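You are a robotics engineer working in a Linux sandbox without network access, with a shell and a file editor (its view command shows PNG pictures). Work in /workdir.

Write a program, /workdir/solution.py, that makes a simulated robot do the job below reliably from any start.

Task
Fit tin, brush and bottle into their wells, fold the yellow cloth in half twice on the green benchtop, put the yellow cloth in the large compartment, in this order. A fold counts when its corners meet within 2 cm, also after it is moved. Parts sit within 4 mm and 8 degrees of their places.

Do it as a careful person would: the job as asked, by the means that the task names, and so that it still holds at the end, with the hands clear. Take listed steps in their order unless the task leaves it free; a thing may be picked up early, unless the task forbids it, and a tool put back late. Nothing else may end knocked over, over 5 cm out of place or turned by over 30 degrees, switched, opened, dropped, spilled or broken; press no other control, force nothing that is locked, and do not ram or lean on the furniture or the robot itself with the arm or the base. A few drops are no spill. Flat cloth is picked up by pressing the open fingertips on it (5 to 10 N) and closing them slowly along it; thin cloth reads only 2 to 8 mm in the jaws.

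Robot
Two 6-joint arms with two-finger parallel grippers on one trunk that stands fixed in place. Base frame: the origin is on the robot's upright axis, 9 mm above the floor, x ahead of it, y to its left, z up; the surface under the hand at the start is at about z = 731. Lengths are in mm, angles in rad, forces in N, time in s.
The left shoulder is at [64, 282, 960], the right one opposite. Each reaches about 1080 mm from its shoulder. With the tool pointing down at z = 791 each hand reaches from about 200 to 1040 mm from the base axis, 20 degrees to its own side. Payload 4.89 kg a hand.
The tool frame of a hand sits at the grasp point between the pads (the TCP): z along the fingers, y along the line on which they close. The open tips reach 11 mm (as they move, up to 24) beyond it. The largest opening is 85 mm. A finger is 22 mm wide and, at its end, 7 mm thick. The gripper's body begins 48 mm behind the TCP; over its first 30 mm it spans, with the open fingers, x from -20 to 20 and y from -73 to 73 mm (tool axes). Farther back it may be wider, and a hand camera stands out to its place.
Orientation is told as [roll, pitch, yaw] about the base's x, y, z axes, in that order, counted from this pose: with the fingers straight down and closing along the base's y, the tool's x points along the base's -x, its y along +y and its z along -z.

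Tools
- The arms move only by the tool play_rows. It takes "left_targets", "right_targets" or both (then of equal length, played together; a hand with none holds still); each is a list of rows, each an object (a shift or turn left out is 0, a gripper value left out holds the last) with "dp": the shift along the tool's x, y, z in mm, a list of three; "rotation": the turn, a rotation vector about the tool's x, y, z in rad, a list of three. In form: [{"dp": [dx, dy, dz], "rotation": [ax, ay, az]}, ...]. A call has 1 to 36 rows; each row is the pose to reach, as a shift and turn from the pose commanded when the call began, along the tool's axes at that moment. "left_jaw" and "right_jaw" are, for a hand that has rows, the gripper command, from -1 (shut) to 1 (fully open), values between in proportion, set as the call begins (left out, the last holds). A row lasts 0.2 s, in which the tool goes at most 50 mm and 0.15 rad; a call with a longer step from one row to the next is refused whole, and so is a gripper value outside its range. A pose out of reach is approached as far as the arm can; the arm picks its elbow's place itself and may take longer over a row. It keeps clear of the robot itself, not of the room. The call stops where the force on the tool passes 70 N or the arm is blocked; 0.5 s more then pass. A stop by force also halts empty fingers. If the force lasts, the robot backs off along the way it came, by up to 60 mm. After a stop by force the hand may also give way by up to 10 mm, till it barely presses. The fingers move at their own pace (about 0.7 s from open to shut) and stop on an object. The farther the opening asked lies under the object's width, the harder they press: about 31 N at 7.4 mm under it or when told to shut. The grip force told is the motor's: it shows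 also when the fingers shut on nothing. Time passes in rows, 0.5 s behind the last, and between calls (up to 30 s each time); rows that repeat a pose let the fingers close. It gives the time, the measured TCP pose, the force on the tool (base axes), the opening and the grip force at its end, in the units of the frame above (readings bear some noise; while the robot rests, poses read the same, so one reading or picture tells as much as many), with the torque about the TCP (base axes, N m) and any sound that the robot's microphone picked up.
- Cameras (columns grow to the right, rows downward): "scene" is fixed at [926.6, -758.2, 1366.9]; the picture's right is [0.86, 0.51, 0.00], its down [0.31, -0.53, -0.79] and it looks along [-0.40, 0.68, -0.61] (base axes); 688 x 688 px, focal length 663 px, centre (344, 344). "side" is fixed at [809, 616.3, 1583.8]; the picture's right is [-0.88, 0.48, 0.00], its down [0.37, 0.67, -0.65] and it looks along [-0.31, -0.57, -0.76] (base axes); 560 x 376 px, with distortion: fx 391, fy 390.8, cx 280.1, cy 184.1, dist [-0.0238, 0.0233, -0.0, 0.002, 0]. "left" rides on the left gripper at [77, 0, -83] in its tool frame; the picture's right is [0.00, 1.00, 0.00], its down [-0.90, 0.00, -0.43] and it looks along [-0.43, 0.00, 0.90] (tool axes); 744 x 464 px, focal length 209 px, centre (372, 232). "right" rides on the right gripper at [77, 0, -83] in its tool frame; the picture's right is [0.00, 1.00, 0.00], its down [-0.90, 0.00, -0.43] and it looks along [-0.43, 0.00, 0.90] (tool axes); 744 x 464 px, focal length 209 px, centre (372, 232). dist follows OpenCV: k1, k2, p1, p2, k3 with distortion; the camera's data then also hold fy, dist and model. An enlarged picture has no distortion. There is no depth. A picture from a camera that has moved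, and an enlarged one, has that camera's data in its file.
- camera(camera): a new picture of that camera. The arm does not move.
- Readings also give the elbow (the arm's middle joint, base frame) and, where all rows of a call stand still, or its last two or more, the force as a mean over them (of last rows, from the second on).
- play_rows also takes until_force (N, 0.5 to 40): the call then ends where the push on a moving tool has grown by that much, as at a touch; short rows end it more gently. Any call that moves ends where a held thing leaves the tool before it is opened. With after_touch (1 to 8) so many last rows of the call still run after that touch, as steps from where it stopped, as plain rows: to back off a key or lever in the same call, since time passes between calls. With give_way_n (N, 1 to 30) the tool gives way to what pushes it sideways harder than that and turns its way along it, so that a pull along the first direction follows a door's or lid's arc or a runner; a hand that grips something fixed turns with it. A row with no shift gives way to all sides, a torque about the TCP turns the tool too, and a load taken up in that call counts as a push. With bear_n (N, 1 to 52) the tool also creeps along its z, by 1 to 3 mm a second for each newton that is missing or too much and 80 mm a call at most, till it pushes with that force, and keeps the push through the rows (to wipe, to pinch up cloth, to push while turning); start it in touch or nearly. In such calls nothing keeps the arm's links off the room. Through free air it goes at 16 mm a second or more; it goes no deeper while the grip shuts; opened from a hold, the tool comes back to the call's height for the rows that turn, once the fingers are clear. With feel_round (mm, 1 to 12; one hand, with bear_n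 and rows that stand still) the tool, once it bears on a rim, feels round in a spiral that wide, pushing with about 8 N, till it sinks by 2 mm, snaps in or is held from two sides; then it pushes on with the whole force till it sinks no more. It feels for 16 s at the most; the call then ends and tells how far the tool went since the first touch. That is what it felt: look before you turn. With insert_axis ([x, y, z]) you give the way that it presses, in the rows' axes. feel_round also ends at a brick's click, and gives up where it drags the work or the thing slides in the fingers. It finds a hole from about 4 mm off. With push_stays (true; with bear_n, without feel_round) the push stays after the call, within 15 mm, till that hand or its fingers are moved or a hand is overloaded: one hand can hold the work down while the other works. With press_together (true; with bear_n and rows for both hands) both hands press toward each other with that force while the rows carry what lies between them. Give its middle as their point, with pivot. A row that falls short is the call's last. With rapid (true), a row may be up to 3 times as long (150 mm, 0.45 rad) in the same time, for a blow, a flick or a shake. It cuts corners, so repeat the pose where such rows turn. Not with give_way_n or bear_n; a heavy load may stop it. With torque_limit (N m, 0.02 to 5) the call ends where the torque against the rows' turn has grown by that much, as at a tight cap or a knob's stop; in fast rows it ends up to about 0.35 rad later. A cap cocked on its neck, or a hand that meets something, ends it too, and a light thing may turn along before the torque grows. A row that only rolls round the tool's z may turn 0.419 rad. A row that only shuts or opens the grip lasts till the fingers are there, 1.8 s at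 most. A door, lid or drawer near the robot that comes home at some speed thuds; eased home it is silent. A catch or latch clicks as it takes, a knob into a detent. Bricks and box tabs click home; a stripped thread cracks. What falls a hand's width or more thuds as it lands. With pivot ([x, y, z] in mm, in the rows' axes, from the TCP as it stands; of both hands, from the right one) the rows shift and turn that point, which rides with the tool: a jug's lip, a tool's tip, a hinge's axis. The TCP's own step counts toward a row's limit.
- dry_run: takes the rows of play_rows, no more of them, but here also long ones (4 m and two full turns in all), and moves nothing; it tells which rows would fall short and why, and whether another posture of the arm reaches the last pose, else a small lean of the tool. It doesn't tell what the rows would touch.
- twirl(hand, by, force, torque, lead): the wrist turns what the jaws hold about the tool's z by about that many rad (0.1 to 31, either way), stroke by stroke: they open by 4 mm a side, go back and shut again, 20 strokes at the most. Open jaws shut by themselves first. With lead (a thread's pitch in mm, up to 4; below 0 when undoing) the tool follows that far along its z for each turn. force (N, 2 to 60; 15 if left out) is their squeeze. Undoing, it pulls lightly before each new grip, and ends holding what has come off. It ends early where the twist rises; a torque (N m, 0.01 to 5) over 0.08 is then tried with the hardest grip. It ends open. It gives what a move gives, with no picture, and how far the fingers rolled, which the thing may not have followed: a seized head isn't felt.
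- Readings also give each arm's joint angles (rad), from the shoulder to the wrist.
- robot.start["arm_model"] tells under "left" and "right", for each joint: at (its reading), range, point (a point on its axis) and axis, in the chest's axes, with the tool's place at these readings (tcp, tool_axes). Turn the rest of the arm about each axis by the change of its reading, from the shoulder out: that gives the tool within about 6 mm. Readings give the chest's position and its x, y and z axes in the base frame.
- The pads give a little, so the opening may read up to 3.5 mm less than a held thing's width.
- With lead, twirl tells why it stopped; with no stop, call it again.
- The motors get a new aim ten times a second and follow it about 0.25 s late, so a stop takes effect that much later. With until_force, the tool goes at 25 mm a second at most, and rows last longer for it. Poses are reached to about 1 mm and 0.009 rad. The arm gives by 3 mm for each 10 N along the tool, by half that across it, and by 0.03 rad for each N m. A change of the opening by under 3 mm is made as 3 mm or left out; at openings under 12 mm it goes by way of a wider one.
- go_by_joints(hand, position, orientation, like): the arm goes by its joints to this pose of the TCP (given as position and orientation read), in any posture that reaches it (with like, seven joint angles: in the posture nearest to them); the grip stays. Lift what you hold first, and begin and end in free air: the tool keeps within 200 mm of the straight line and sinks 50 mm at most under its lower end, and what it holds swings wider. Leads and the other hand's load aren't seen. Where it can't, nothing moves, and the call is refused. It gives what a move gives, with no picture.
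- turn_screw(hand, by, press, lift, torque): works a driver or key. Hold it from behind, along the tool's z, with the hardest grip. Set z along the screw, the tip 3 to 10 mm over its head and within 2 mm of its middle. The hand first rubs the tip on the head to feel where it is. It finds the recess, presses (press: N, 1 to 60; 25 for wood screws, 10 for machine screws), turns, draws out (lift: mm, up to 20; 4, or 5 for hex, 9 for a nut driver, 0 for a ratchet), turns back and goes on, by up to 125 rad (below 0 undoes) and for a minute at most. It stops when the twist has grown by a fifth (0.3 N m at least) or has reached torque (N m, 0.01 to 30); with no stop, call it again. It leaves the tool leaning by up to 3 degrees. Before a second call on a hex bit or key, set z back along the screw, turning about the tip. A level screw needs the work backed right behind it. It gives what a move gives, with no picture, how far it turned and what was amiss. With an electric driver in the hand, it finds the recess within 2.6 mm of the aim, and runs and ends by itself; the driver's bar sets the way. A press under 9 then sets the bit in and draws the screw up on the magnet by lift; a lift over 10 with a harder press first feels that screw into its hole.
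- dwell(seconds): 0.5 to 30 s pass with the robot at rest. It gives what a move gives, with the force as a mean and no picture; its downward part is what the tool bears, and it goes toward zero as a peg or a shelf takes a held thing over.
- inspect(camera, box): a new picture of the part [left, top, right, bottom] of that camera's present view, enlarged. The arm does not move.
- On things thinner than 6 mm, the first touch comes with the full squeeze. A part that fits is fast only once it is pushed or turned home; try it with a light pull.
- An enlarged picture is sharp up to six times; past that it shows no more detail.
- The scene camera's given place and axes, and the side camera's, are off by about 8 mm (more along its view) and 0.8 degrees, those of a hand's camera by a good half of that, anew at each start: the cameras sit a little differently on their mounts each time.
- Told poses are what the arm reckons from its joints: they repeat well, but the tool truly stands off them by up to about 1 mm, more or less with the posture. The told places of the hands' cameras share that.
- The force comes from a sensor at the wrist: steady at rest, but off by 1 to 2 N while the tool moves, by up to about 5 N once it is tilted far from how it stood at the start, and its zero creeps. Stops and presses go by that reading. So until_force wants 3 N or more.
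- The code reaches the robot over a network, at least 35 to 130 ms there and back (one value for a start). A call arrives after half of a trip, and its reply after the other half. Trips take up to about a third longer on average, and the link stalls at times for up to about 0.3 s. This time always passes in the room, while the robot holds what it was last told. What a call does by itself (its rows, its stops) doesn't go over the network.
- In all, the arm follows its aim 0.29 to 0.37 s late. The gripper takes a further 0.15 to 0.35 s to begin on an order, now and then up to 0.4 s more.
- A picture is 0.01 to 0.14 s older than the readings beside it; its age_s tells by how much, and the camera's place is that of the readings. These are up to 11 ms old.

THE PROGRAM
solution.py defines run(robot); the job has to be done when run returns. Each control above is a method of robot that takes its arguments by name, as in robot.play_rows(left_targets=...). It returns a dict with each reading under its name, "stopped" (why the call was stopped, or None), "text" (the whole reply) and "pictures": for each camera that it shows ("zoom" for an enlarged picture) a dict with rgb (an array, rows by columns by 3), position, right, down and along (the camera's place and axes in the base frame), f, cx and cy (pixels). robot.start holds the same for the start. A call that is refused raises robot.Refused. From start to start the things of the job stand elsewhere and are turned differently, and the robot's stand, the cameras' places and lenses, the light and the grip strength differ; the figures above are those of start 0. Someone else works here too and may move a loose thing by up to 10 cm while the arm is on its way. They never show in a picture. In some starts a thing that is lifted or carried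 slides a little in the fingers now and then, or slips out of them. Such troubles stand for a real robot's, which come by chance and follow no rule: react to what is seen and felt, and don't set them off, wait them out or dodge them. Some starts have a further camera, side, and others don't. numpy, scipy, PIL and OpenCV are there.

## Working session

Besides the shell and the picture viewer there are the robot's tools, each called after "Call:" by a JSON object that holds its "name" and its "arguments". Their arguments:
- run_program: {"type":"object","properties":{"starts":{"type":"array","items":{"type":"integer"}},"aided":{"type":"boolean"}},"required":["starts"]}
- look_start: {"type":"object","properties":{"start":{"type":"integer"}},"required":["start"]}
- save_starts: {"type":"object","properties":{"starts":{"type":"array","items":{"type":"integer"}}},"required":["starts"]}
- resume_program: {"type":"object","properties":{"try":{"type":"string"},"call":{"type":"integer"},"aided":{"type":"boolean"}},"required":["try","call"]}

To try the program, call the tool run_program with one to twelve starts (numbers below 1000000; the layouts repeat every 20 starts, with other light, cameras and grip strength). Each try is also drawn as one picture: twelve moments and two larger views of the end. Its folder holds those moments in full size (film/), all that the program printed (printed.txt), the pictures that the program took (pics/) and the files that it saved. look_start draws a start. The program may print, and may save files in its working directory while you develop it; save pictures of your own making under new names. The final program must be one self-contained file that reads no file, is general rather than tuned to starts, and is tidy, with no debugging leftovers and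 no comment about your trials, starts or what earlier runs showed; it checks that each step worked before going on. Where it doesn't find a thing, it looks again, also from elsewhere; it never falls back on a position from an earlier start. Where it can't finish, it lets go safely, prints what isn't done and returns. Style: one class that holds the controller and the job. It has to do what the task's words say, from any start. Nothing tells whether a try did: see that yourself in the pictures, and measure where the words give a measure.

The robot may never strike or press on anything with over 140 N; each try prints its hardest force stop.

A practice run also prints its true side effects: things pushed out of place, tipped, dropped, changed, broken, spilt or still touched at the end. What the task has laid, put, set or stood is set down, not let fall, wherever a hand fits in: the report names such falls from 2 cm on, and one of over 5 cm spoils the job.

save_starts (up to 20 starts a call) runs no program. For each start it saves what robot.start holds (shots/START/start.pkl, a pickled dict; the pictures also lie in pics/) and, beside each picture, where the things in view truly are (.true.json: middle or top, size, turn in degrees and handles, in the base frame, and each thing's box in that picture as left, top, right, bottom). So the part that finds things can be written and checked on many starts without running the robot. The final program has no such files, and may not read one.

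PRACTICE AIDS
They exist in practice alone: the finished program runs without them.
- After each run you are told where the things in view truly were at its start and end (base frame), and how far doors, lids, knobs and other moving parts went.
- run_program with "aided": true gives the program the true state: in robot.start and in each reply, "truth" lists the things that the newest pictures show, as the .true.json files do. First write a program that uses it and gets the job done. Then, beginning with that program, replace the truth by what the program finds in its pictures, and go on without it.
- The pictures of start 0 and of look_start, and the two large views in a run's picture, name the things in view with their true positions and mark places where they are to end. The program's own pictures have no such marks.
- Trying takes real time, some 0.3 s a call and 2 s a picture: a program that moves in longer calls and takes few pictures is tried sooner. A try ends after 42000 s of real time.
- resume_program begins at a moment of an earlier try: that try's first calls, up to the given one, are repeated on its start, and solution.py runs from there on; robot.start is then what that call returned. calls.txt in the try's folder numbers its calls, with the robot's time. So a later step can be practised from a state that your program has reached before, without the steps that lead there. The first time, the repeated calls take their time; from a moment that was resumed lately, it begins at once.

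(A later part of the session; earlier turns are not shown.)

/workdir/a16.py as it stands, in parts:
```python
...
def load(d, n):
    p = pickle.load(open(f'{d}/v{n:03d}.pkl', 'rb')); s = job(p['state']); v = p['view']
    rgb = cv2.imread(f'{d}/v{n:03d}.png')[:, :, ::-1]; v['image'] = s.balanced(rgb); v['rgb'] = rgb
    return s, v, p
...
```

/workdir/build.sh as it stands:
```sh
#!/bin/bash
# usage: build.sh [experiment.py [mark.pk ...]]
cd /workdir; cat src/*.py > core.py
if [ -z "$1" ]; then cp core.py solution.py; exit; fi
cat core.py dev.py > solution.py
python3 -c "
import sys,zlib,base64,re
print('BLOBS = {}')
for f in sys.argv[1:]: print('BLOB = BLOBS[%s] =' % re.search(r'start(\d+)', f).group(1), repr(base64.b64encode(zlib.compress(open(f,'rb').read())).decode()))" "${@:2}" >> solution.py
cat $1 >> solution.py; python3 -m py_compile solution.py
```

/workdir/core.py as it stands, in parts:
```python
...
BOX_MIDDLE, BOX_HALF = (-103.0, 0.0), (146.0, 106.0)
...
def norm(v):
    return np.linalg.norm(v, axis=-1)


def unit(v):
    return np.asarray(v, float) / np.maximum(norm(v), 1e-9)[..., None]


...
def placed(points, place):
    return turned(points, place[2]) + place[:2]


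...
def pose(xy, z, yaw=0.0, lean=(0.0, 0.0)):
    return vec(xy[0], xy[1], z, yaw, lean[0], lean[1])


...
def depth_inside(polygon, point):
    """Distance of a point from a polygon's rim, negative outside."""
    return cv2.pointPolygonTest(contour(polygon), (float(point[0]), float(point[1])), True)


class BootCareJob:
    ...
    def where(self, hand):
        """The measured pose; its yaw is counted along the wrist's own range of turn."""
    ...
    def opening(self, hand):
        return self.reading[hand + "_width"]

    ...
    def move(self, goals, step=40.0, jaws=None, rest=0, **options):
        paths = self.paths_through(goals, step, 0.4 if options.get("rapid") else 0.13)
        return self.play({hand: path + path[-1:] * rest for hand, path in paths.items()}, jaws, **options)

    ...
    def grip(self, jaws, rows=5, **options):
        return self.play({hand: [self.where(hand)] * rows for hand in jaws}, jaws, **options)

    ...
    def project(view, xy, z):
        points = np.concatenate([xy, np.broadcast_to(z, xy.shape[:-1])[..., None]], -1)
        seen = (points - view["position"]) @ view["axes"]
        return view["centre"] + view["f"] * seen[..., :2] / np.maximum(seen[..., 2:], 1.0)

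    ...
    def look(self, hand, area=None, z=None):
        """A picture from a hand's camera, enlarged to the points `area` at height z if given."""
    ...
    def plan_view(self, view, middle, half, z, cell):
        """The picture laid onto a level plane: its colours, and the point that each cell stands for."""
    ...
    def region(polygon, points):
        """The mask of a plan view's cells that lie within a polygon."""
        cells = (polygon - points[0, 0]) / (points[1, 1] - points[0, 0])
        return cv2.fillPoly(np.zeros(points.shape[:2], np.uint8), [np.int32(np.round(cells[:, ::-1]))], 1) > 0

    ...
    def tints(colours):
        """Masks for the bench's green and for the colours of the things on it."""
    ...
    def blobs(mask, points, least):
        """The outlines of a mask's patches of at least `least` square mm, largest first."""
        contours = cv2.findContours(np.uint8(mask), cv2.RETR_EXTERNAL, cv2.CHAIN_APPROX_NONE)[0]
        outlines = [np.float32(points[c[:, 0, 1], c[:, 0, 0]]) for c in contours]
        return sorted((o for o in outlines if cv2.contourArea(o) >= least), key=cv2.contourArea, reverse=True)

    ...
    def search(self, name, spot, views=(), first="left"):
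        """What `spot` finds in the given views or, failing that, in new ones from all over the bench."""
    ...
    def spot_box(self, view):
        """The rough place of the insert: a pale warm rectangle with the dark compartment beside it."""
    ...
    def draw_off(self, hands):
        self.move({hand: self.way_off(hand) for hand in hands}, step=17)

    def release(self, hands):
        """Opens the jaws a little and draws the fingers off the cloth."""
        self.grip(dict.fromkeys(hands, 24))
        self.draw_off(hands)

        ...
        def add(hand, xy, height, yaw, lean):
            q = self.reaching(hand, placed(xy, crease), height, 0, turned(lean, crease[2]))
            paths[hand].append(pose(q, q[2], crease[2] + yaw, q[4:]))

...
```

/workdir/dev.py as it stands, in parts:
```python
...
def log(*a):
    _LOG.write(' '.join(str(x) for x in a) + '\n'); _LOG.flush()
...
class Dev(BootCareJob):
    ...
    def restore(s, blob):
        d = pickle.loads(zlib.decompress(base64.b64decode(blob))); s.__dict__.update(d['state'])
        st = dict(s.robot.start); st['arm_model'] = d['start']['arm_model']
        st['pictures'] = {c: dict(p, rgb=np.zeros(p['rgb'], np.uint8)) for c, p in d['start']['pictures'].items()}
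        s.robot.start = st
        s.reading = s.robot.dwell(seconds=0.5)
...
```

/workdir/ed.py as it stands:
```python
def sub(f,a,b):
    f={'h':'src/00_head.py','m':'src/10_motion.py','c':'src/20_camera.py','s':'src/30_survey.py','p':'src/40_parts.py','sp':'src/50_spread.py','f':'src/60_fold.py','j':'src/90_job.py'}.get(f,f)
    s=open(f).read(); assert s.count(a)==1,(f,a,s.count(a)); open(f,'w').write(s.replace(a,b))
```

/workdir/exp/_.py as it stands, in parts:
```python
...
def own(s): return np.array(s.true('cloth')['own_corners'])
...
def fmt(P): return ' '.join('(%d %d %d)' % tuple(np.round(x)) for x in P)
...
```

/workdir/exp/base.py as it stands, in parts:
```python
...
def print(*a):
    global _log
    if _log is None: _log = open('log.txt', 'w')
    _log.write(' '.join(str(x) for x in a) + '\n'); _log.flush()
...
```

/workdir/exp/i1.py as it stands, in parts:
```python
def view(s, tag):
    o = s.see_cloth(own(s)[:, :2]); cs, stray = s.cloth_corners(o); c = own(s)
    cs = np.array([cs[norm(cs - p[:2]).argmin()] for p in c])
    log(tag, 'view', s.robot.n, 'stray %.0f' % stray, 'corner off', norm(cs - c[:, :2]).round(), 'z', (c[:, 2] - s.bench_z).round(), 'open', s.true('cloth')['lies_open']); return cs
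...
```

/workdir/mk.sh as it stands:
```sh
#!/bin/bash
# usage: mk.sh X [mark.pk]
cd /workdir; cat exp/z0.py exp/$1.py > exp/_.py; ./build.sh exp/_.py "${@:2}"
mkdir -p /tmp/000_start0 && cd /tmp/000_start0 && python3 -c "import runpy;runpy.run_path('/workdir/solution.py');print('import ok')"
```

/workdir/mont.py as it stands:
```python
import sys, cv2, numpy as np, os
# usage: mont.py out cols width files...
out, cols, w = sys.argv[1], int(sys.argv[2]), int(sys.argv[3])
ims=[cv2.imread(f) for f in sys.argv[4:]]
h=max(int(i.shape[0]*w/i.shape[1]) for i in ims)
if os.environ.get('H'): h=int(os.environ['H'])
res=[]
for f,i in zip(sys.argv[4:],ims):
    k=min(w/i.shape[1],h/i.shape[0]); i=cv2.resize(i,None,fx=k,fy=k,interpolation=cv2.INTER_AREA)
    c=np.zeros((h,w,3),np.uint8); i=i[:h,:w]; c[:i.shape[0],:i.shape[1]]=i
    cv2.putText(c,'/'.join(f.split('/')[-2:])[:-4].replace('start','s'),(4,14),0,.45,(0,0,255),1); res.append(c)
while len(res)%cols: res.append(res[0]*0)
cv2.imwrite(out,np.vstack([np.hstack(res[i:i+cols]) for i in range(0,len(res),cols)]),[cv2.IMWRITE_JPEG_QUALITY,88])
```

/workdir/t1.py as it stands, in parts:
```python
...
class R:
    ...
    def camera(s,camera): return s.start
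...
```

```bash
cd /workdir && cat > exp/pic.py <<'E'
def run(robot):
    r = robot.dwell(seconds=0.5)
    log({k: r[k] for k in r if 'right' in k})
    for c in ('right', 'scene', 'left'):
        p = robot.camera(camera=c)['pictures'][c]; cv2.imwrite(f'p_{c}.png', p['rgb'][:, :, ::-1])
E
./build.sh exp/pic.py && H=300 python3 mont.py view/m.jpg 3 480 runs/114_start66/v002.png runs/114_start66/v003.png runs/114_start66/v009.png runs/114_start66/v011.png runs/114_start66/v013.png runs/114_start66/v020.png
```

```text
(no output)
```

View /workdir/view/m.jpg

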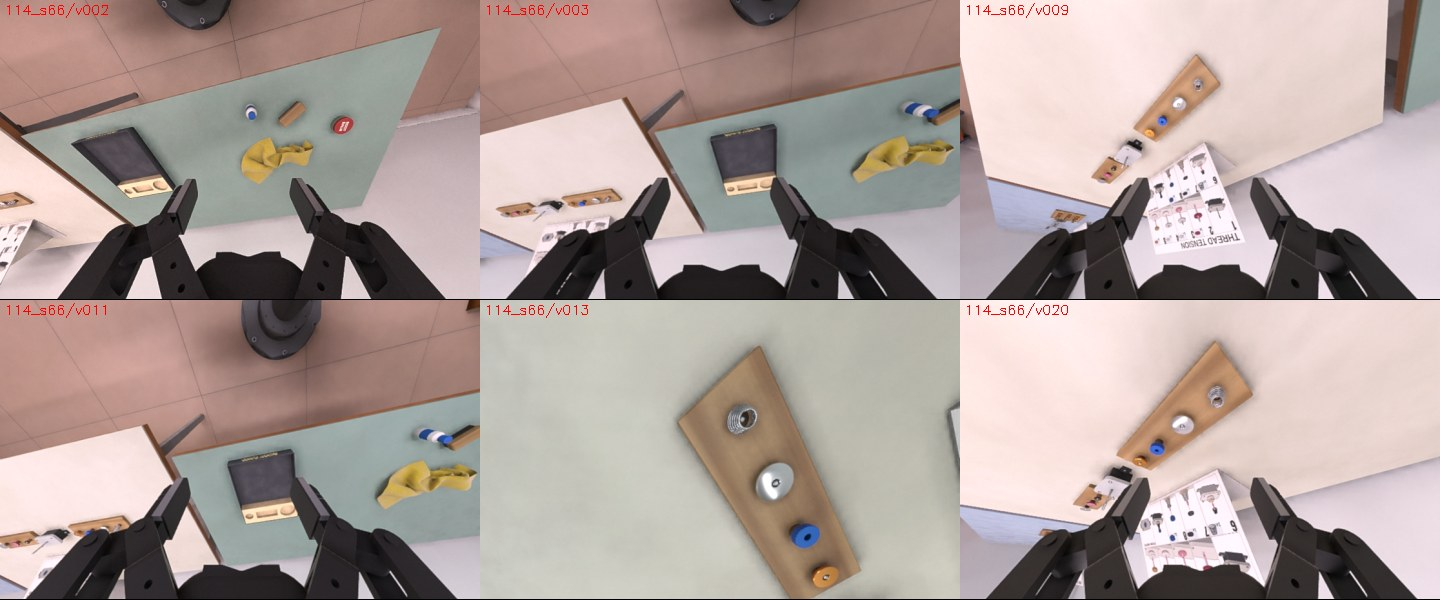

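Call:
{"name": "resume_program", "arguments": {"try": "114_start65", "call": 307, "aided": true}}

```text
start 65: the program ran to its end; ended at 724 s after 4 calls; force stops 0; side effects: care cloth is still touched; picture: runs/115_start65/film.png
truly, at the start (base frame, mm): red balm tin middle [408.0, 463.0, 745.0], turned -81.0 degrees; boot brush middle [518.0, 260.0, 746.0], turned 65.0 degrees; small oil bottle middle [447.0, 398.0, 765.0], turned -127.0 degrees; yellow cloth middle [661.0, 397.0, 750.0], its own corners [[655.0, 551.0, 733.0], [651.0, 394.0, 733.0], [760.0, 289.0, 733.0], [572.0, 398.0, 737.0]], 31% lying open; green benchtop top [769.0, 146.0, 732.0], turned -78.0 degrees; large compartment top [650.0, -222.0, 736.0], turned -78.0 degrees; black care box middle [689.0, -214.0, 747.0], turned -78.0 degrees
truly, at the end (base frame, mm): red balm tin middle [774.0, -125.0, 763.0], turned 165.0 degrees; boot brush middle [792.0, -204.0, 764.0], turned -77.0 degrees; small oil bottle middle [807.0, -271.0, 783.0], turned 147.0 degrees; yellow cloth middle [625.0, 79.0, 757.0], its own corners [[768.0, -68.0, 733.0], [756.0, 246.0, 733.0], [448.0, 187.0, 733.0], [516.0, -62.0, 831.0]], 84% lying open; green benchtop top [769.0, 146.0, 732.0], turned -78.0 degrees; large compartment top [649.0, -221.0, 736.0], turned -78.0 degrees; black care box middle [688.0, -213.0, 747.0], turned -78.0 degrees
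```

```bash
cd /workdir && cat > e1.py <<'E'
# spot_box on all survey views of earlier runs
import glob, sys, os
from a16 import *
np.set_printoptions(precision=2, suppress=True, linewidth=200)
seen=set()
for d in sorted(glob.glob('runs/1[01][0-9]_start*'))[::-1]:
    st=int(d.split('start')[1])
    if st in seen or not os.path.exists(d+'/v003.pkl') or not os.path.exists(d+'/v002.pkl'): continue
    try:
        s,v2,p=load(d,2); _,v3,p3=load(d,3)
        if s.box is not None: continue
        ns=sorted(int(f[-7:-4]) for f in glob.glob(d+'/v0*.pkl'))
        s,v9,p9=load(d,ns[2])
    except Exception as e: continue
    seen.add(st)
    t=[x for n,x in p3['truth'].items() if 'care box' in n][0]
    out=[]
    for v in (v2,v3,v9):
        b=s.spot_box(v)
        out.append('None' if b is None else '%.0f'%norm(placed(BOX_MIDDLE,b)-t['centre'][:2]))
    print(st,out, 'depth %.0f'%depth_inside(s.bench,t['centre']), end=' | ')
E
python3 e1.py
```

```text
71 ['13', '3', '12'] depth 185 | 70 ['2', '9', '7'] depth 193 | 69 ['None', '11', '8'] depth 201 | 68 ['None', '1', '4'] depth 185 | 67 ['1', '4', '4'] depth 187 | 66 ['672', 'None', 'None'] depth 194 | 65 ['7', 'None', '6'] depth 186 | 64 ['25', '24', '4'] depth 196 | 63 ['18', '10', '3'] depth 199 | 62 ['None', '8', '6'] depth 199 | 61 ['15', 'None', '1'] depth 192 | 60 ['29', '12', '3'] depth 193 | 59 ['6', '11', '5'] depth 196 | 58 ['None', '5', '1'] depth 187 | 57 ['13', '10', '5'] depth 196 | 56 ['13', '10', '4'] depth 190 | 54 ['None', '15', '5'] depth 190 | 52 ['None', '5', '4'] depth 182 | 51 ['16', 'None', '5'] depth 192 | 49 ['None', '6', '2'] depth 202 | 47 ['2', '4', '3'] depth 191 | 46 ['8', 'None', '8'] depth 188 | 45 ['9', 'None', '3'] depth 193 | 20 ['13', '19', '7'] depth 198 | 55 ['None', '1', '2'] depth 197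 | 53 ['658', '17', 'None'] depth 206 | 50 ['10', '5', '4'] depth 199 | 48 ['None', '17', '9'] depth 206 | 44 ['5', 'None', '4'] depth 202 | 43 ['7', '9', '2'] depth 202 | 42 ['None', '14', '5'] depth 204 | 41 ['None', 'None', 'None'] depth 195 | 40 ['10', '5', '4'] depth 198 | 39 ['8', '10', '3'] depth 203 | 38 ['None', '10', '1'] depth 195 | 36 ['14', '494', '1'] depth 202 | 34 ['None', '2', '6'] depth 197 | 32 ['None', '7', '6'] depth 194 | 31 ['None', '7', '8'] depth 201 | 30 ['33', '4', '8'] depth 200 | 29 ['25', '4', '3'] depth 198 | 27 ['24', '4', '2'] depth 206 | 26 ['16', 'None', '5'] depth 205 | 25 ['11', '8', '7'] depth 197 | 22 ['None', '15', '6'] depth 204 | 
```

```bash
cd /workdir && cat runs/115_start65/log.txt; H=460 python3 mont.py view/m.jpg 2 700 runs/115_start65/p_right.png runs/115_start65/p_scene.png; head -8 runs/1*_start53/log.txt | cut -c1-150; head -4 runs/1*_start41/log.txt | cut -c1-150
```

```text
{'right_position': [547.6, -24.4, 861.9], 'right_orientation': [-0.028, 0.0, -0.536], 'right_ft_force': [-0.5, 0.2, -1.0], 'right_mean force': [-0.37, 0.26, -0.85], 'right_moment': [-0.02, -0.06, -0.01], 'right_width': 49.6, 'right_gripper_force': 0.0, 'right_joint angles': [0.473, 0.492, 0.0, 1.7, 2.169, 1.585, 1.009], 'right_elbow': [236.1, -322.0, 1333.9]}
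[7 15s] search(the box, fn, (<view 2>, <view 3>), right) -> [780.48 -14.64  -2.5 ] 
[11 22s] search(the box, fn, (<view 9>), right) -> [ 655.57 -568.13   -0.25] 
[20 38s] search(the box, fn, (<view 20>), right) -> [ 666.16 -570.3    -0.25] 
CALIBRATION FAILED right
[39 86s] search(the cloth, fn, (<view 39>)) -> <(334, 2)> 
[39 86s] search(the tin, fn, (<view 39>)) -> [788. 208.   0.] 
[39 86s] search(the brush, fn, (<view 39>)) -> [692.   174.     1.05] 
[39 86s] search(the bottle, fn, (<view 39>)) -> [544.  -8.   0.] 
[15 32s] search(the box, fn, (<view 2>, <view 3>), right) -> [ 817.68 -378.1     0.11] 
[17 34s] search(the box, fn, (<view 17>), right) -> [ 820.67 -382.04    0.11] 
[36 80s] search(the cloth, fn, (<view 36>)) -> <(411, 2)> 
[36 80s] search(the tin, fn, (<view 36>)) -> [582. 326.   0.] 
```

View /workdir/view/m.jpg

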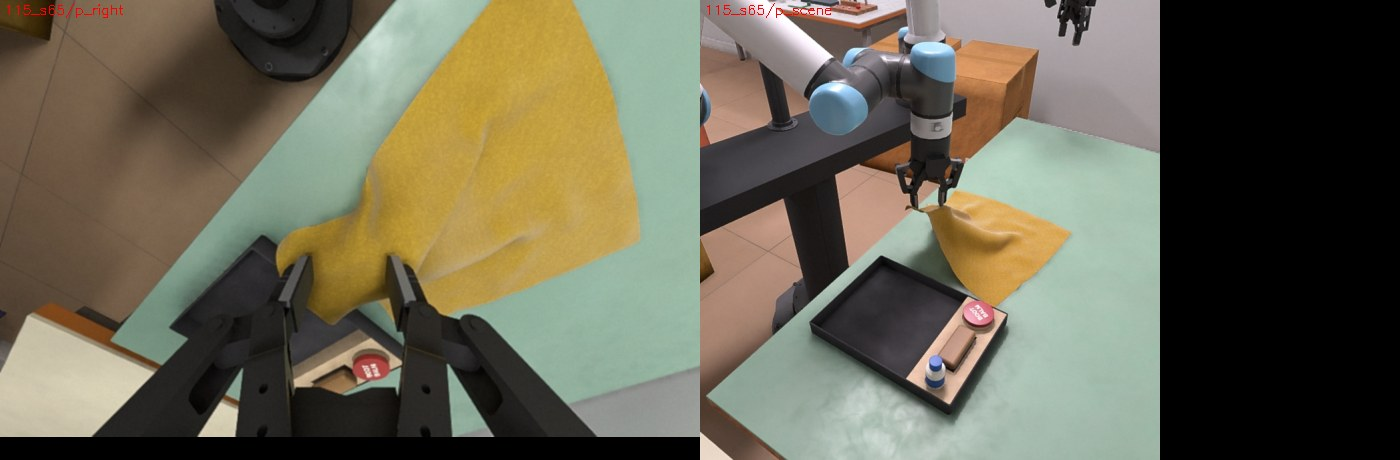

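```bash
cd /workdir && cat runs/0[6-9]*/log.txt runs/1*/log.txt | grep -c "^  iron"; grep -B1 -A2 "held thing left" runs/0[6-9]*/log.txt runs/1*/log.txt | grep -A2 -- "-  iron" | cut -c1-170 | head -40
python3 - <<'E'
import glob,re
# cloth state right after ironing
n=0
for f in sorted(glob.glob('/workdir/runs/*/log.txt')):
    if int(f.split('/')[-2][:3])<60: continue
    L=open(f).read().split('\n'); last=None; ir=False
    for l in L:
        if l.startswith('SEE'):
            m=re.search(r'open ([\d.]+)',l); o=float(m.group(1))
            if ir:
                n+=1
                if last is not None and o<last-0.05: print(f,last,l[:150])
            last=o; ir=False
        elif l.startswith('  iron'): ir=True
        elif l.startswith(('  pinch','  lay','  trail','REL','MARK')): ir=False
print(n)
E
```

```text
1131
runs/060_start21/log.txt-  iron
runs/060_start21/log.txt-REL fold1 (0 0 1) (-20 -2 13) (-22 13 3) (0 0 1) base [-317.  182.]
--
--
runs/060_start21/log.txt-  iron
runs/060_start21/log.txt-REL fold1 (0 0 1) (-23 -14 5) (-25 10 10) (0 0 1) base [-316.  190.]
--
--
runs/060_start21/log.txt-  iron
runs/060_start21/log.txt-REL fold2 (0 0 1) (-23 -10 1) (-32 7 1) (4 -1 24) xy 37 3d 43 base [-313.  204.]
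--
--
runs/060_start21/log.txt-  iron
runs/060_start21/log.txt-REL fold2 (0 0 4) (-5 -6 8) (10 23 1) (-6 -10 13) xy 37 3d 39 base [-324.  214.]
--
--
runs/060_start21/log.txt-  iron
runs/060_start21/log.txt-SEE [1986 4805s] (-319 -117 1) (-12 -85 8) (-36 218 10) (-318 178 13) open 0.98 quad [312. 310. 312. 317.] stray 15 [ 5.  4.  3. 15.]
--
--
runs/060_start22/log.txt-  iron
runs/060_start22/log.txt-  iron
--
runs/060_start22/log.txt-JUDGE excess -6 short 18
--
runs/060_start22/log.txt-  iron
runs/060_start22/log.txt-  iron
--
runs/060_start22/log.txt-  iron
runs/060_start22/log.txt:   STOP 1501 stopped in row 4 (right hand): the held thing left the tool; the commanded pose is now the measured one
runs/060_start22/log.txt-  iron
runs/060_start22/log.txt-SEE [1505 3846s] (-307 41 11) (-21 86 0) (-32 380 11) (-325 331 21) open 0.97 quad [313. 313. 311. 313.] stray 16 [ 3. 16.  3. 14.]
--
runs/060_start22/log.txt-  iron
runs/060_start22/log.txt:   STOP 1637 stopped in row 5 (left hand): the held thing left the tool; the commanded pose is now the measured one
runs/060_start22/log.txt-  iron
runs/060_start22/log.txt-REOPEN
--
--
runs/060_start26/log.txt-  iron
558
```

```bash
cd /workdir && cat > exp/pic2.py <<'E'
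@guarded
def run(s):
    s.restore(BLOB); s.asked['right'] = 52
    def z(tag):
        s.look('right'); log(tag, s.opening('right'), s.where('right')[:3], fmt(own(s)))
    z('start')
    s.grip({'right': 58}); z('58')
    s.grip({'right': 70}); z('70')
    s.grip({'right': 85}); z('85')
    s.grip({'right': 30}); z('30')
    s.grip({'right': 85}); z('85')
E
./mk.sh pic2 runs/114_start65/mark_parts.pk; grep -n "def iron" -A22 src_old_060/50_spread.py src_old_079/50_spread.py | cut -d- -f3- | cut -c1-170
```

```text
import ok
src_old_060/50_spread.py:227:    def iron(self, strokes):
        """Flattens curled hems. A stroke is a start and a direction: one fingertip pins the cloth at
        the start while the opening jaws push the other along."""
        grips = {}
        for hand, (start, outward) in strokes.items():
            across = turned(outward, np.pi / 2)
            grips[hand] = self.reaching(hand, start, 0, self.easy_yaw(hand, start, bearing(across)), 0.03 * outward, across)
        if len(grips) > 1 and not self.can_move(self.approaches(grips)):
            for hand in grips:
                self.iron({hand: strokes[hand]})
            return
        self.press_on(grips, 0, force=10)
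        for opening in range(10, 71, 10):
            sink = min(tip_length(opening) - tip_length(opening - 10), 0)
            self.move({hand: self.where(hand) + pose(5 * outward, sink) for hand, (_, outward) in strokes.items()},
                      jaws=dict.fromkeys(grips, opening), rest=1, bear_n=10)
        self.move({hand: [self.where(hand) + pose(-2 * outward, 8), self.where(hand) + pose(-12 * outward, 26)]
                   for hand, (_, outward) in strokes.items()}, step=8, jaws=dict.fromkeys(grips, 52), rest=1)
        self.draw_off(grips)

    def on_stage(self, corners):
        return (norm(corners - self.stage_corners()).max() < 85
                and all(self.wall_distance(corner) > 45 and depth_inside(self.bench, corner) > 0 for corner in corners))

src_old_079/50_spread.py:234:    def iron(self, strokes):
        """Flattens curled hems. A stroke is a start and a direction: one fingertip pins the cloth at
        the start while the opening jaws push the other along."""
        grips = {}
        for hand, (start, outward) in strokes.items():
            across = turned(outward, np.pi / 2)
            grips[hand] = self.reaching(hand, start, 0, self.easy_yaw(hand, start, bearing(across)), 0.03 * outward, across)
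        if len(grips) > 1 and not self.can_move(self.approaches(grips)):
            for hand in grips:
                self.iron({hand: strokes[hand]})
            return
        self.press_on(grips, 0, force=10)
        for opening in range(10, 71, 10):
            sink = min(tip_length(opening) - tip_length(opening - 10), 0)
            self.move({hand: self.where(hand) + pose(5 * outward, sink) for hand, (_, outward) in strokes.items()},
                      jaws=dict.fromkeys(grips, opening), rest=1, bear_n=10)
        self.move({hand: [self.where(hand) + pose(-2 * outward, 8), self.where(hand) + pose(-12 * outward, 26)]
                   for hand, (_, outward) in strokes.items()}, step=8, jaws=dict.fromkeys(grips, 52), rest=1)
        self.draw_off(grips)

    def on_stage(self, corners):
        return (norm(corners - self.stage_corners()).max() < 85
                and all(self.wall_distance(corner) > 45 and depth_inside(self.bench, corner) > 0 for corner in corners))
```

Call:
{"name": "resume_program", "arguments": {"try": "114_start65", "call": 307, "aided": true}}

```text
start 65: the program ran to its end; ended at 739 s after 12 calls; force stops 0; side effects: none; picture: runs/116_start65/film.png
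truly, at the start (base frame, mm): red balm tin middle [408.0, 463.0, 745.0], turned -81.0 degrees; boot brush middle [518.0, 260.0, 746.0], turned 65.0 degrees; small oil bottle middle [447.0, 398.0, 765.0], turned -127.0 degrees; yellow cloth middle [661.0, 397.0, 750.0], its own corners [[655.0, 551.0, 733.0], [651.0, 394.0, 733.0], [760.0, 289.0, 733.0], [572.0, 398.0, 737.0]], 31% lying open; green benchtop top [769.0, 146.0, 732.0], turned -78.0 degrees; large compartment top [650.0, -222.0, 736.0], turned -78.0 degrees; black care box middle [689.0, -214.0, 747.0], turned -78.0 degrees
truly, at the end (base frame, mm): red balm tin middle [774.0, -125.0, 763.0], turned 165.0 degrees; boot brush middle [792.0, -204.0, 764.0], turned -77.0 degrees; small oil bottle middle [807.0, -271.0, 783.0], turned 147.0 degrees; yellow cloth middle [615.0, 65.0, 736.0], its own corners [[765.0, -78.0, 733.0], [754.0, 234.0, 733.0], [444.0, 190.0, 733.0], [495.0, -103.0, 733.0]], 93% lying open; green benchtop top [769.0, 146.0, 732.0], turned -78.0 degrees; large compartment top [649.0, -221.0, 736.0], turned -78.0 degrees; black care box middle [688.0, -213.0, 747.0], turned -78.0 degrees
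```

```bash
cd /workdir && cat runs/116_start65/log.txt; python3 - <<'E'
import glob,re
for f in sorted(glob.glob('/workdir/runs/*/log.txt')):
    if int(f.split('/')[-2][:3])<55: continue
    L=open(f).read().split('\n')
    for i,l in enumerate(L):
        if 'held thing left' in l and (L[i-1].startswith('  iron') or L[i+1].startswith('  iron')): print(f[14:-8], L[i-1][:20],'|', l[:50],'|', L[i+1][:20])
E
```

```text
start 49.6 [547.6 -24.4 861.9] (768 -68 733) (756 246 733) (448 187 733) (516 -62 831)
58 58.4 [547.6 -24.4 861.9] (762 -73 733) (755 242 733) (447 182 733) (519 -63 829)
70 72.0 [547.6 -24.4 861.8] (756 -79 733) (755 236 733) (446 177 733) (520 -65 831)
85 85.2 [547.6 -24.4 861.9] (765 -78 733) (754 234 733) (444 190 733) (495 -103 733)
30 30.0 [547.6 -24.4 861.9] (765 -78 733) (754 234 733) (444 190 733) (495 -103 733)
85 85.2 [547.6 -24.4 861.9] (765 -78 733) (754 234 733) (444 190 733) (495 -103 733)
END 739.1 real 29.650737047195435 cpu 0.62488471
060_start21 REL released (0 0 2) |    STOP 580 stopped in row 5 (left hand): the held |   iron
060_start21 REL released (0 0 1) |    STOP 1565 stopped in row 5 (left hand): the hel |   iron
060_start21 REL released (0 0 1) |    STOP 1600 stopped in row 6 (left hand): the hel |   iron
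060_start21 REL released (0 0 5) |    STOP 1855 stopped in row 6 (left hand): the hel |   iron
060_start21 SEE [1971 4780s] (-3 |    STOP 1982 stopped in row 5 (right hand): the he |   iron
060_start22 SEE [650 1713s] (-9  |    STOP 662 stopped in row 5 (left hand): the held |   iron
060_start22 SEE [1384 3565s] (-1 |    STOP 1396 stopped in row 5 (left hand): the hel |   iron
060_start22   iron |    STOP 1501 stopped in row 4 (right hand): the he |   iron
060_start22   iron |    STOP 1637 stopped in row 5 (left hand): the hel |   iron
060_start26 REL released (0 0 9) |    STOP 1022 stopped in row 6 (right hand): the he |   iron
060_start26 REL released (0 0 10 |    STOP 2771 stopped in row 3 (left hand): the hel |   iron
060_start28 REL released (0 0 2) |    STOP 1882 stopped in row 5 (left hand): the hel |   iron
060_start30 REL released (0 0 5) |    STOP 932 stopped in row 6 (left hand): the held |   iron
060_start31 REL released (0 0 2) |    STOP 804 stopped in row 6 (right hand): the hel |   iron
065_start2 SEE [308 837s] (-1 - |    STOP 320 stopped in row 5 (left hand): the held |   iron
078_start0 REL pinch (0 0 0) (- |    STOP 46 stopped in row 6 (left hand): the held  |   iron
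085_start1 SEE [493 1330s] (2 2 |    STOP 505 stopped in row 6 (right hand): the hel |   iron
085_start4 SEE [378 984s] (-3 2 |    STOP 390 stopped in row 5 (right hand): the hel |   iron
086_start6 SEE [751 1796s] (-17 |    STOP 762 stopped in row 5 (left hand): the held |   iron
087_start1   iron |    STOP 345 stopped in row 5 (right hand): the hel |   iron
087_start5   iron |    STOP 511 stopped in row 5 (right hand): the hel |   iron
104_start31 SEE [399 1072s] (-29 |    STOP 411 stopped in row 4 (right hand): the hel |   iron
110_start59 SEE [606 1596s] (91  |    STOP 618 stopped in row 5 (right hand): the hel |   iron
110_start59 SEE [651 1704s] (-20 |    STOP 662 stopped in row 5 (left hand): the held |   iron
113_start59   iron |    STOP 134 stopped in row 5 (right hand): the hel |   iron
114_start65   iron |    STOP 308 stopped in row 14 (right hand): the he |   iron
```

```bash
cd /workdir && cat > exp/pic2.py <<'E'
@guarded
def run(s):
    s.restore(BLOB); s.asked['right'] = 70
    def z(tag):
        s.look('right'); log(tag, s.opening('right'), s.where('right')[:3], fmt(own(s)))
    z('start'); c = own(s)[:, :2]; outward = unit(c[3] - c.mean(0))
    s.move({'right': [s.where('right') + pose(-2 * outward, 8), s.where('right') + pose(-12 * outward, 26)]}, step=8, rest=1); z('up')
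    s.draw_off(['right']); z('off')
    s.grip({'right': 85}); z('85')
E
./mk.sh pic2 runs/114_start65/mark_parts.pk
```

```text
import ok
```

Call:
{"name": "resume_program", "arguments": {"try": "114_start65", "call": 305, "aided": true}}

```text
start 65: the program ran to its end; ended at 726 s after 8 calls; force stops 0; side effects: care cloth is still touched; picture: runs/117_start65/film.png
truly, at the start (base frame, mm): red balm tin middle [408.0, 463.0, 745.0], turned -81.0 degrees; boot brush middle [518.0, 260.0, 746.0], turned 65.0 degrees; small oil bottle middle [447.0, 398.0, 765.0], turned -127.0 degrees; yellow cloth middle [661.0, 397.0, 750.0], its own corners [[655.0, 551.0, 733.0], [651.0, 394.0, 733.0], [760.0, 289.0, 733.0], [572.0, 398.0, 737.0]], 31% lying open; green benchtop top [769.0, 146.0, 732.0], turned -78.0 degrees; large compartment top [650.0, -222.0, 736.0], turned -78.0 degrees; black care box middle [689.0, -214.0, 747.0], turned -78.0 degrees
truly, at the end (base frame, mm): red balm tin middle [774.0, -125.0, 763.0], turned 165.0 degrees; boot brush middle [792.0, -204.0, 764.0], turned -77.0 degrees; small oil bottle middle [807.0, -271.0, 783.0], turned 147.0 degrees; yellow cloth middle [619.0, 71.0, 763.0], its own corners [[745.0, -88.0, 733.0], [755.0, 226.0, 733.0], [456.0, 166.0, 733.0], [537.0, -70.0, 833.0]], 76% lying open; green benchtop top [769.0, 146.0, 732.0], turned -78.0 degrees; large compartment top [649.0, -221.0, 736.0], turned -78.0 degrees; black care box middle [688.0, -213.0, 747.0], turned -78.0 degrees
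```

```bash
cd /workdir; cat runs/117_start65/log.txt; H=300 python3 mont.py view/m.jpg 2 480 runs/117_start65/v0*.png
```

```text
start 73.6 [541.2 -35.6 744.7] (810 -34 733) (763 274 733) (455 223 733) (502 -76 733)
up 72.0 [547.9 -25.8 767.7] (807 -37 733) (763 274 733) (454 222 733) (517 -63 740)
off 72.0 [548.9 -24.8 862.1] (757 -80 733) (757 234 733) (455 177 733) (538 -69 825)
85 88.0 [548.9 -24.7 862. ] (745 -88 733) (755 226 733) (456 166 733) (537 -70 833)
END 726.4 real 17.690131664276123 cpu 1.077321726
```

View /workdir/view/m.jpg

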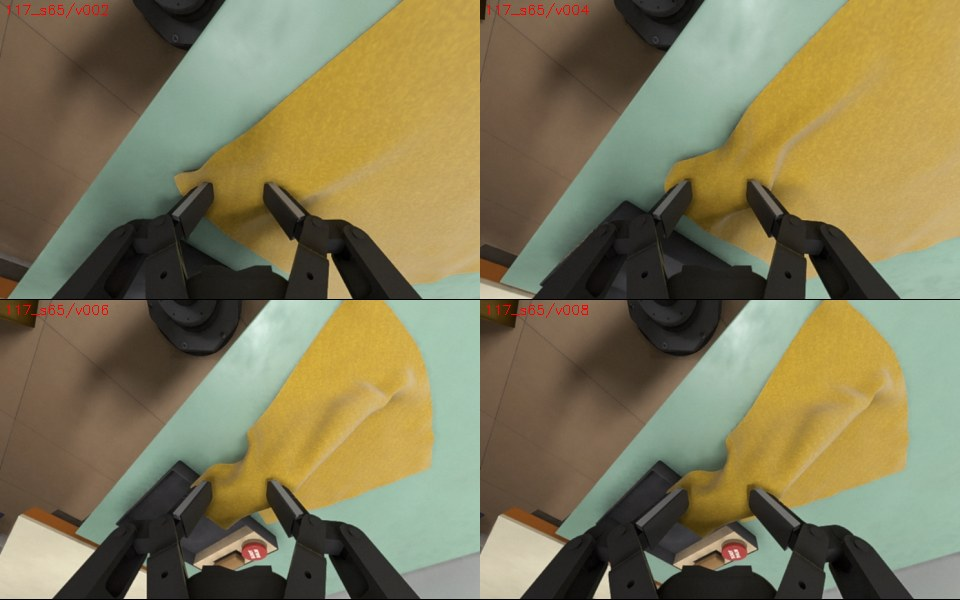

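```bash
cd /workdir && cat > exp/pic2.py <<'E'
@guarded
def run(s):
    s.restore(BLOB); s.asked['right'] = 70
    def z(tag):
        s.look('right'); log(tag, s.opening('right'), s.reading['right_gripper_force'], s.where('right')[:3], fmt(own(s)))
    z('start'); c = own(s)[:, :2]; outward = unit(c[3] - c.mean(0))
    s.move({'right': [s.where('right') + pose(-2 * outward, 8), s.where('right') + pose(-12 * outward, 26)]}, step=8, rest=1, jaws={'right': 52}); z('up')
    for w in (35, 20, 85, 20, 85):
        s.grip({'right': w}); z(w)
    s.draw_off(['right']); z('off')
E
./mk.sh pic2 runs/114_start65/mark_parts.pk
```

```text
import ok
```

Call:
{"name": "resume_program", "arguments": {"try": "114_start65", "call": 305, "aided": true}}

```text
start 65: the program ran to its end; ended at 735 s after 16 calls; force stops 0; side effects: none; picture: runs/118_start65/film.png
truly, at the start (base frame, mm): red balm tin middle [408.0, 463.0, 745.0], turned -81.0 degrees; boot brush middle [518.0, 260.0, 746.0], turned 65.0 degrees; small oil bottle middle [447.0, 398.0, 765.0], turned -127.0 degrees; yellow cloth middle [661.0, 397.0, 750.0], its own corners [[655.0, 551.0, 733.0], [651.0, 394.0, 733.0], [760.0, 289.0, 733.0], [572.0, 398.0, 737.0]], 31% lying open; green benchtop top [769.0, 146.0, 732.0], turned -78.0 degrees; large compartment top [650.0, -222.0, 736.0], turned -78.0 degrees; black care box middle [689.0, -214.0, 747.0], turned -78.0 degrees
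truly, at the end (base frame, mm): red balm tin middle [774.0, -125.0, 763.0], turned 165.0 degrees; boot brush middle [792.0, -204.0, 764.0], turned -77.0 degrees; small oil bottle middle [807.0, -271.0, 783.0], turned 147.0 degrees; yellow cloth middle [634.0, 98.0, 734.0], its own corners [[810.0, -34.0, 733.0], [763.0, 274.0, 733.0], [455.0, 223.0, 733.0], [511.0, -71.0, 733.0]], 98% lying open; green benchtop top [769.0, 146.0, 732.0], turned -78.0 degrees; large compartment top [649.0, -221.0, 736.0], turned -78.0 degrees; black care box middle [688.0, -213.0, 747.0], turned -78.0 degrees
```

```bash
cd /workdir; cat runs/118_start65/log.txt; H=225 python3 mont.py view/m.jpg 4 360 runs/118_start65/v0*.png
```

```text
start 73.6 2.7 [541.2 -35.6 744.7] (810 -34 733) (763 274 733) (455 223 733) (502 -76 733)
up 48.8 0.0 [547.8 -26.  767.9] (810 -34 733) (763 274 733) (455 223 733) (515 -64 738)
   STOP 5 stopped in row 1 (right hand): the held thing left the tool; the commanded pose is now the measured one
35 34.8 0.1 [547.8 -26.1 767.8] (810 -34 733) (763 274 733) (455 223 733) (511 -71 733)
20 20.0 0.0 [547.8 -26.1 767.8] (810 -34 733) (763 274 733) (455 223 733) (511 -71 733)
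85 85.2 0.1 [547.8 -26.1 767.8] (810 -34 733) (763 274 733) (455 223 733) (511 -71 733)
20 20.0 0.1 [547.8 -26.1 767.8] (810 -34 733) (763 274 733) (455 223 733) (511 -71 733)
85 85.2 0.1 [547.8 -26.1 767.8] (810 -34 733) (763 274 733) (455 223 733) (511 -71 733)
off 85.2 0.1 [548.8 -25.2 862.9] (810 -34 733) (763 274 733) (455 223 733) (511 -71 733)
END 734.9 real 22.822077989578247 cpu 0.707049812
```

```bash
cd /workdir && python3 - <<'E'
from ed import sub
sub('sp','''step=8, jaws=dict.fromkeys(grips, 52), rest=1)
        self.draw_off(grips)''','''step=8, jaws=dict.fromkeys(grips, 52), rest=1)
        self.release(grips)''')
sub('s','''self.blobs(tints["warm"] & ~tints["dark"], points, least=7000):''','''self.blobs(tints["warm"] & ~tints["dark"] & self.region(self.bench, points), points, least=7000):''')
sub('s','''                if self.tints(floor)["dark"].mean() > 0.6 and not self.tints(floor)["bench"].mean() > 0.2:
''','''                behind_fingers = self.project(view, placed((-120, 0), place), z)[1] > 1.2 * view["centre"][1]
                if floor["dark"].mean() > 0.6 and floor["bench"].mean() < 0.2 and not behind_fingers:
''')
sub('s','''floor = self.plan_view(view, placed((-120, 0), place), 40, z, 4.0)[0]''','''floor = self.tints(self.plan_view(view, placed((-120, 0), place), 40, z, 4.0)[0])''')
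E
./build.sh; python3 e1.py; ls runs/1*_start41/v00*.png; H=300 python3 mont.py view/m.jpg 3 480 $(ls runs/1*_start41/v00*.png | tail -3) $(ls runs/1*_start53/v00*.png | tail -3)
```

```text
71 ['13', '3', '12'] depth 185 | 70 ['2', '9', '7'] depth 193 | 69 ['None', '11', '8'] depth 201 | 68 ['None', '1', '4'] depth 185 | 67 ['1', '4', '4'] depth 187 | 66 ['None', 'None', 'None'] depth 194 | 65 ['7', 'None', '6'] depth 186 | 64 ['25', '24', '4'] depth 196 | 63 ['18', '10', '3'] depth 199 | 62 ['None', '8', '6'] depth 199 | 61 ['15', 'None', '1'] depth 192 | 60 ['29', '12', '3'] depth 193 | 59 ['6', '11', '5'] depth 196 | 58 ['None', '5', '1'] depth 187 | 57 ['13', '10', '5'] depth 196 | 56 ['13', '10', '4'] depth 190 | 54 ['None', '15', '5'] depth 190 | 52 ['None', '5', '4'] depth 182 | 51 ['16', 'None', '5'] depth 192 | 49 ['None', '6', '2'] depth 202 | 47 ['2', '4', '3'] depth 191 | 46 ['8', 'None', '8'] depth 188 | 45 ['9', 'None', '3'] depth 193 | 20 ['13', '19', '7'] depth 198 | 55 ['None', '1', '2'] depth 197 | 53 ['None', '17', 'None'] depth 206 | 50 ['10', '5', '4'] depth 199 | 48 ['None', '17', '9'] depth 206 | 44 ['5', 'None', '4'] depth 202 | 43 ['7', '9', '2'] depth 202 | 42 ['None', '14', '5'] depth 204 | 41 ['None', 'None', 'None'] depth 195 | 40 ['10', '5', '4'] depth 198 | 39 ['8', '10', '3'] depth 203 | 38 ['None', '10', '1'] depth 195 | 36 ['14', 'None', '1'] depth 202 | 34 ['None', '2', '6'] depth 197 | 32 ['None', '7', '6'] depth 194 | 31 ['None', '7', '8'] depth 201 | 30 ['33', '4', '8'] depth 200 | 29 ['25', '4', '3'] depth 198 | 27 ['24', '4', '2'] depth 206 | 26 ['16', 'None', '5'] depth 205 | 25 ['11', '8', '7'] depth 197 | 22 ['None', '15', '6'] depth 204 | runs/109_start41/v002.png
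runs/109_start41/v003.png
runs/109_start41/v009.png
```

View /workdir/view/m.jpg

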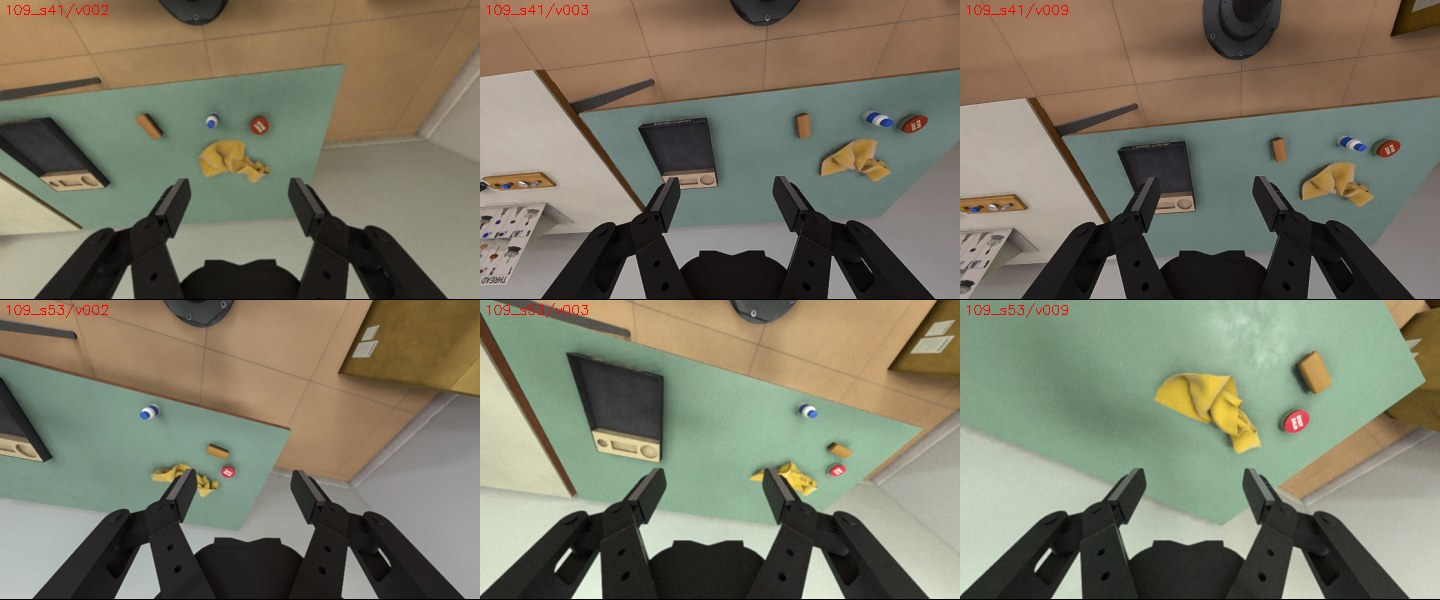

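```bash
cd /workdir && cat a32.py; python3 a32.py 0 114
```

```text
from a16 import *
np.set_printoptions(precision=0,suppress=True,linewidth=200)
T=[]; lim=float(sys.argv[1])
for r in sys.argv[2:]:
  for d in sorted(glob.glob(f'runs/{r}_start*')):
    L=open(d+'/log.txt').read().split('\n')
    for i,l in enumerate(L):
        if l.startswith('SEE'): last=l; n=int(re.search(r'\[(\d+) ',l).group(1))
        if l.startswith('REL judged') and (float(L[i+1][6:])>lim or '309' in l):
            box=any(x.startswith('REL stowed') for x in L[i-4:i])
            s,v,p=load(d,n); o=pickle.load(open(f'{d}/o{n:03d}.pk','rb')); out=o['outline']
            c,stray=s.cloth_corners(out,1.57 if box else 0); S=np.roll(c,-1,0)-c
            e=s.layer_edges(v,out); dep=np.array([depth_inside(c,x) for x in e]); near=norm(e-c[2])<60
            print(d[5:],n,'box' if box else 'ben',l[11:l.index('base')],norm(S),'stray %.0f short %.0f deep %.0f'%(stray,dep[near].max(),dep.max()),'blunt %.0f'%-depth_inside(out,c[2]),L[i+1][6:])
            own=s.on_plane(v,s.project(v,o['own'][:,:2],o['own'][:,2]),s.bench_z+3)
            m=re.search(r'xy \d+ 3d \d+',l)
            T.append(tile(s,v,c.mean(0),110 if m else 180,0.7 if m else 1.15,s.bench_z+3,[(x,(255,0,0),2) for x in own]+[(x,(0,0,255),0) for x in e[len(out)::5]],d[14:]+' '+(m.group(0) if m else '')+' J'+L[i+1][6:]))
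sheet(T,5,'view/m.jpg')
114_start63 227 ben (0 0 9) (9 -10 4) (18 1 15) (0 0 1)  [322. 155. 324. 156.] stray 15 short 10 deep 19 blunt 9 1.4
114_start63 262 box (0 0 11) (11 -17 6) (-6 -3 10) (-8 -4 18) xy 22 3d 25  [162. 165. 172. 164.] stray 14 short 20 deep 20 blunt 14 7.5
114_start64 305 box (0 0 8) (-3 -5 19) (-7 -6 18) (-15 1 16) xy 15 3d 17  [146. 160. 167. 153.] stray 6 short 15 deep 53 blunt 6 5.0
114_start64 448 ben (0 0 7) (5 -3 15) (10 15 1) (0 0 6)  [318. 161. 326. 158.] stray 17 short 3 deep 20 blunt 4 1.8
114_start69 359 box (0 0 5) (4 -7 6) (4 -1 7) (1 0 11) xy 8 3d 9  [167. 105. 165. 162.] stray 4 short 3 deep 3 blunt 4 28.3
114_start70 346 box (0 0 5) (-1 -3 7) (4 -2 9) (-7 0 12) xy 10 3d 11  [160. 114. 166. 155.] stray 9 short 11 deep 11 blunt 9 18.8
```

View /workdir/view/m.jpg

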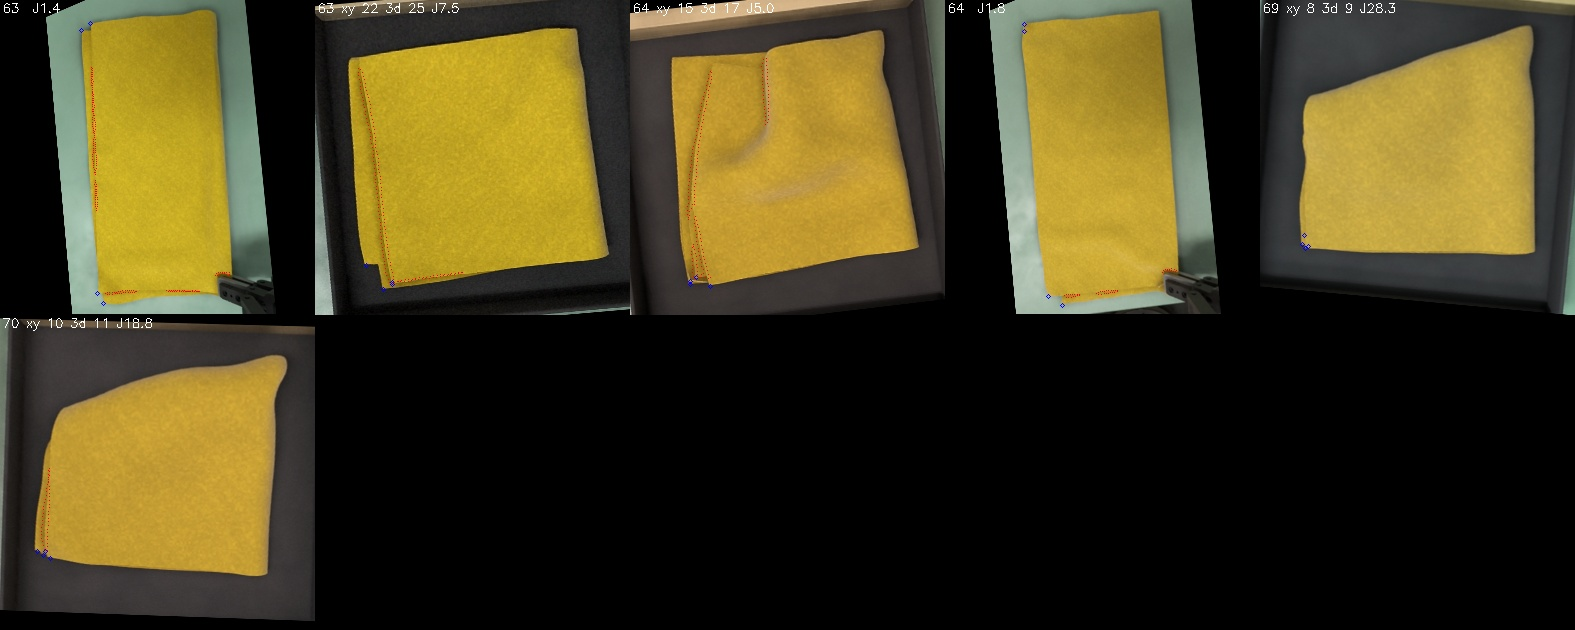

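```bash
cd /workdir && ./build.sh && python3 names.py core.py; cd /tmp/x && python3 -c "import runpy;runpy.run_path('/workdir/solution.py');print('import ok')"; cd /workdir; cp -r src src_old_119; cmp core.py solution.py
```

```text
undefined attrs []
unused methods ['__init__', 'run']
undefined names ['trouble']
unused top ['run']
import ok
```

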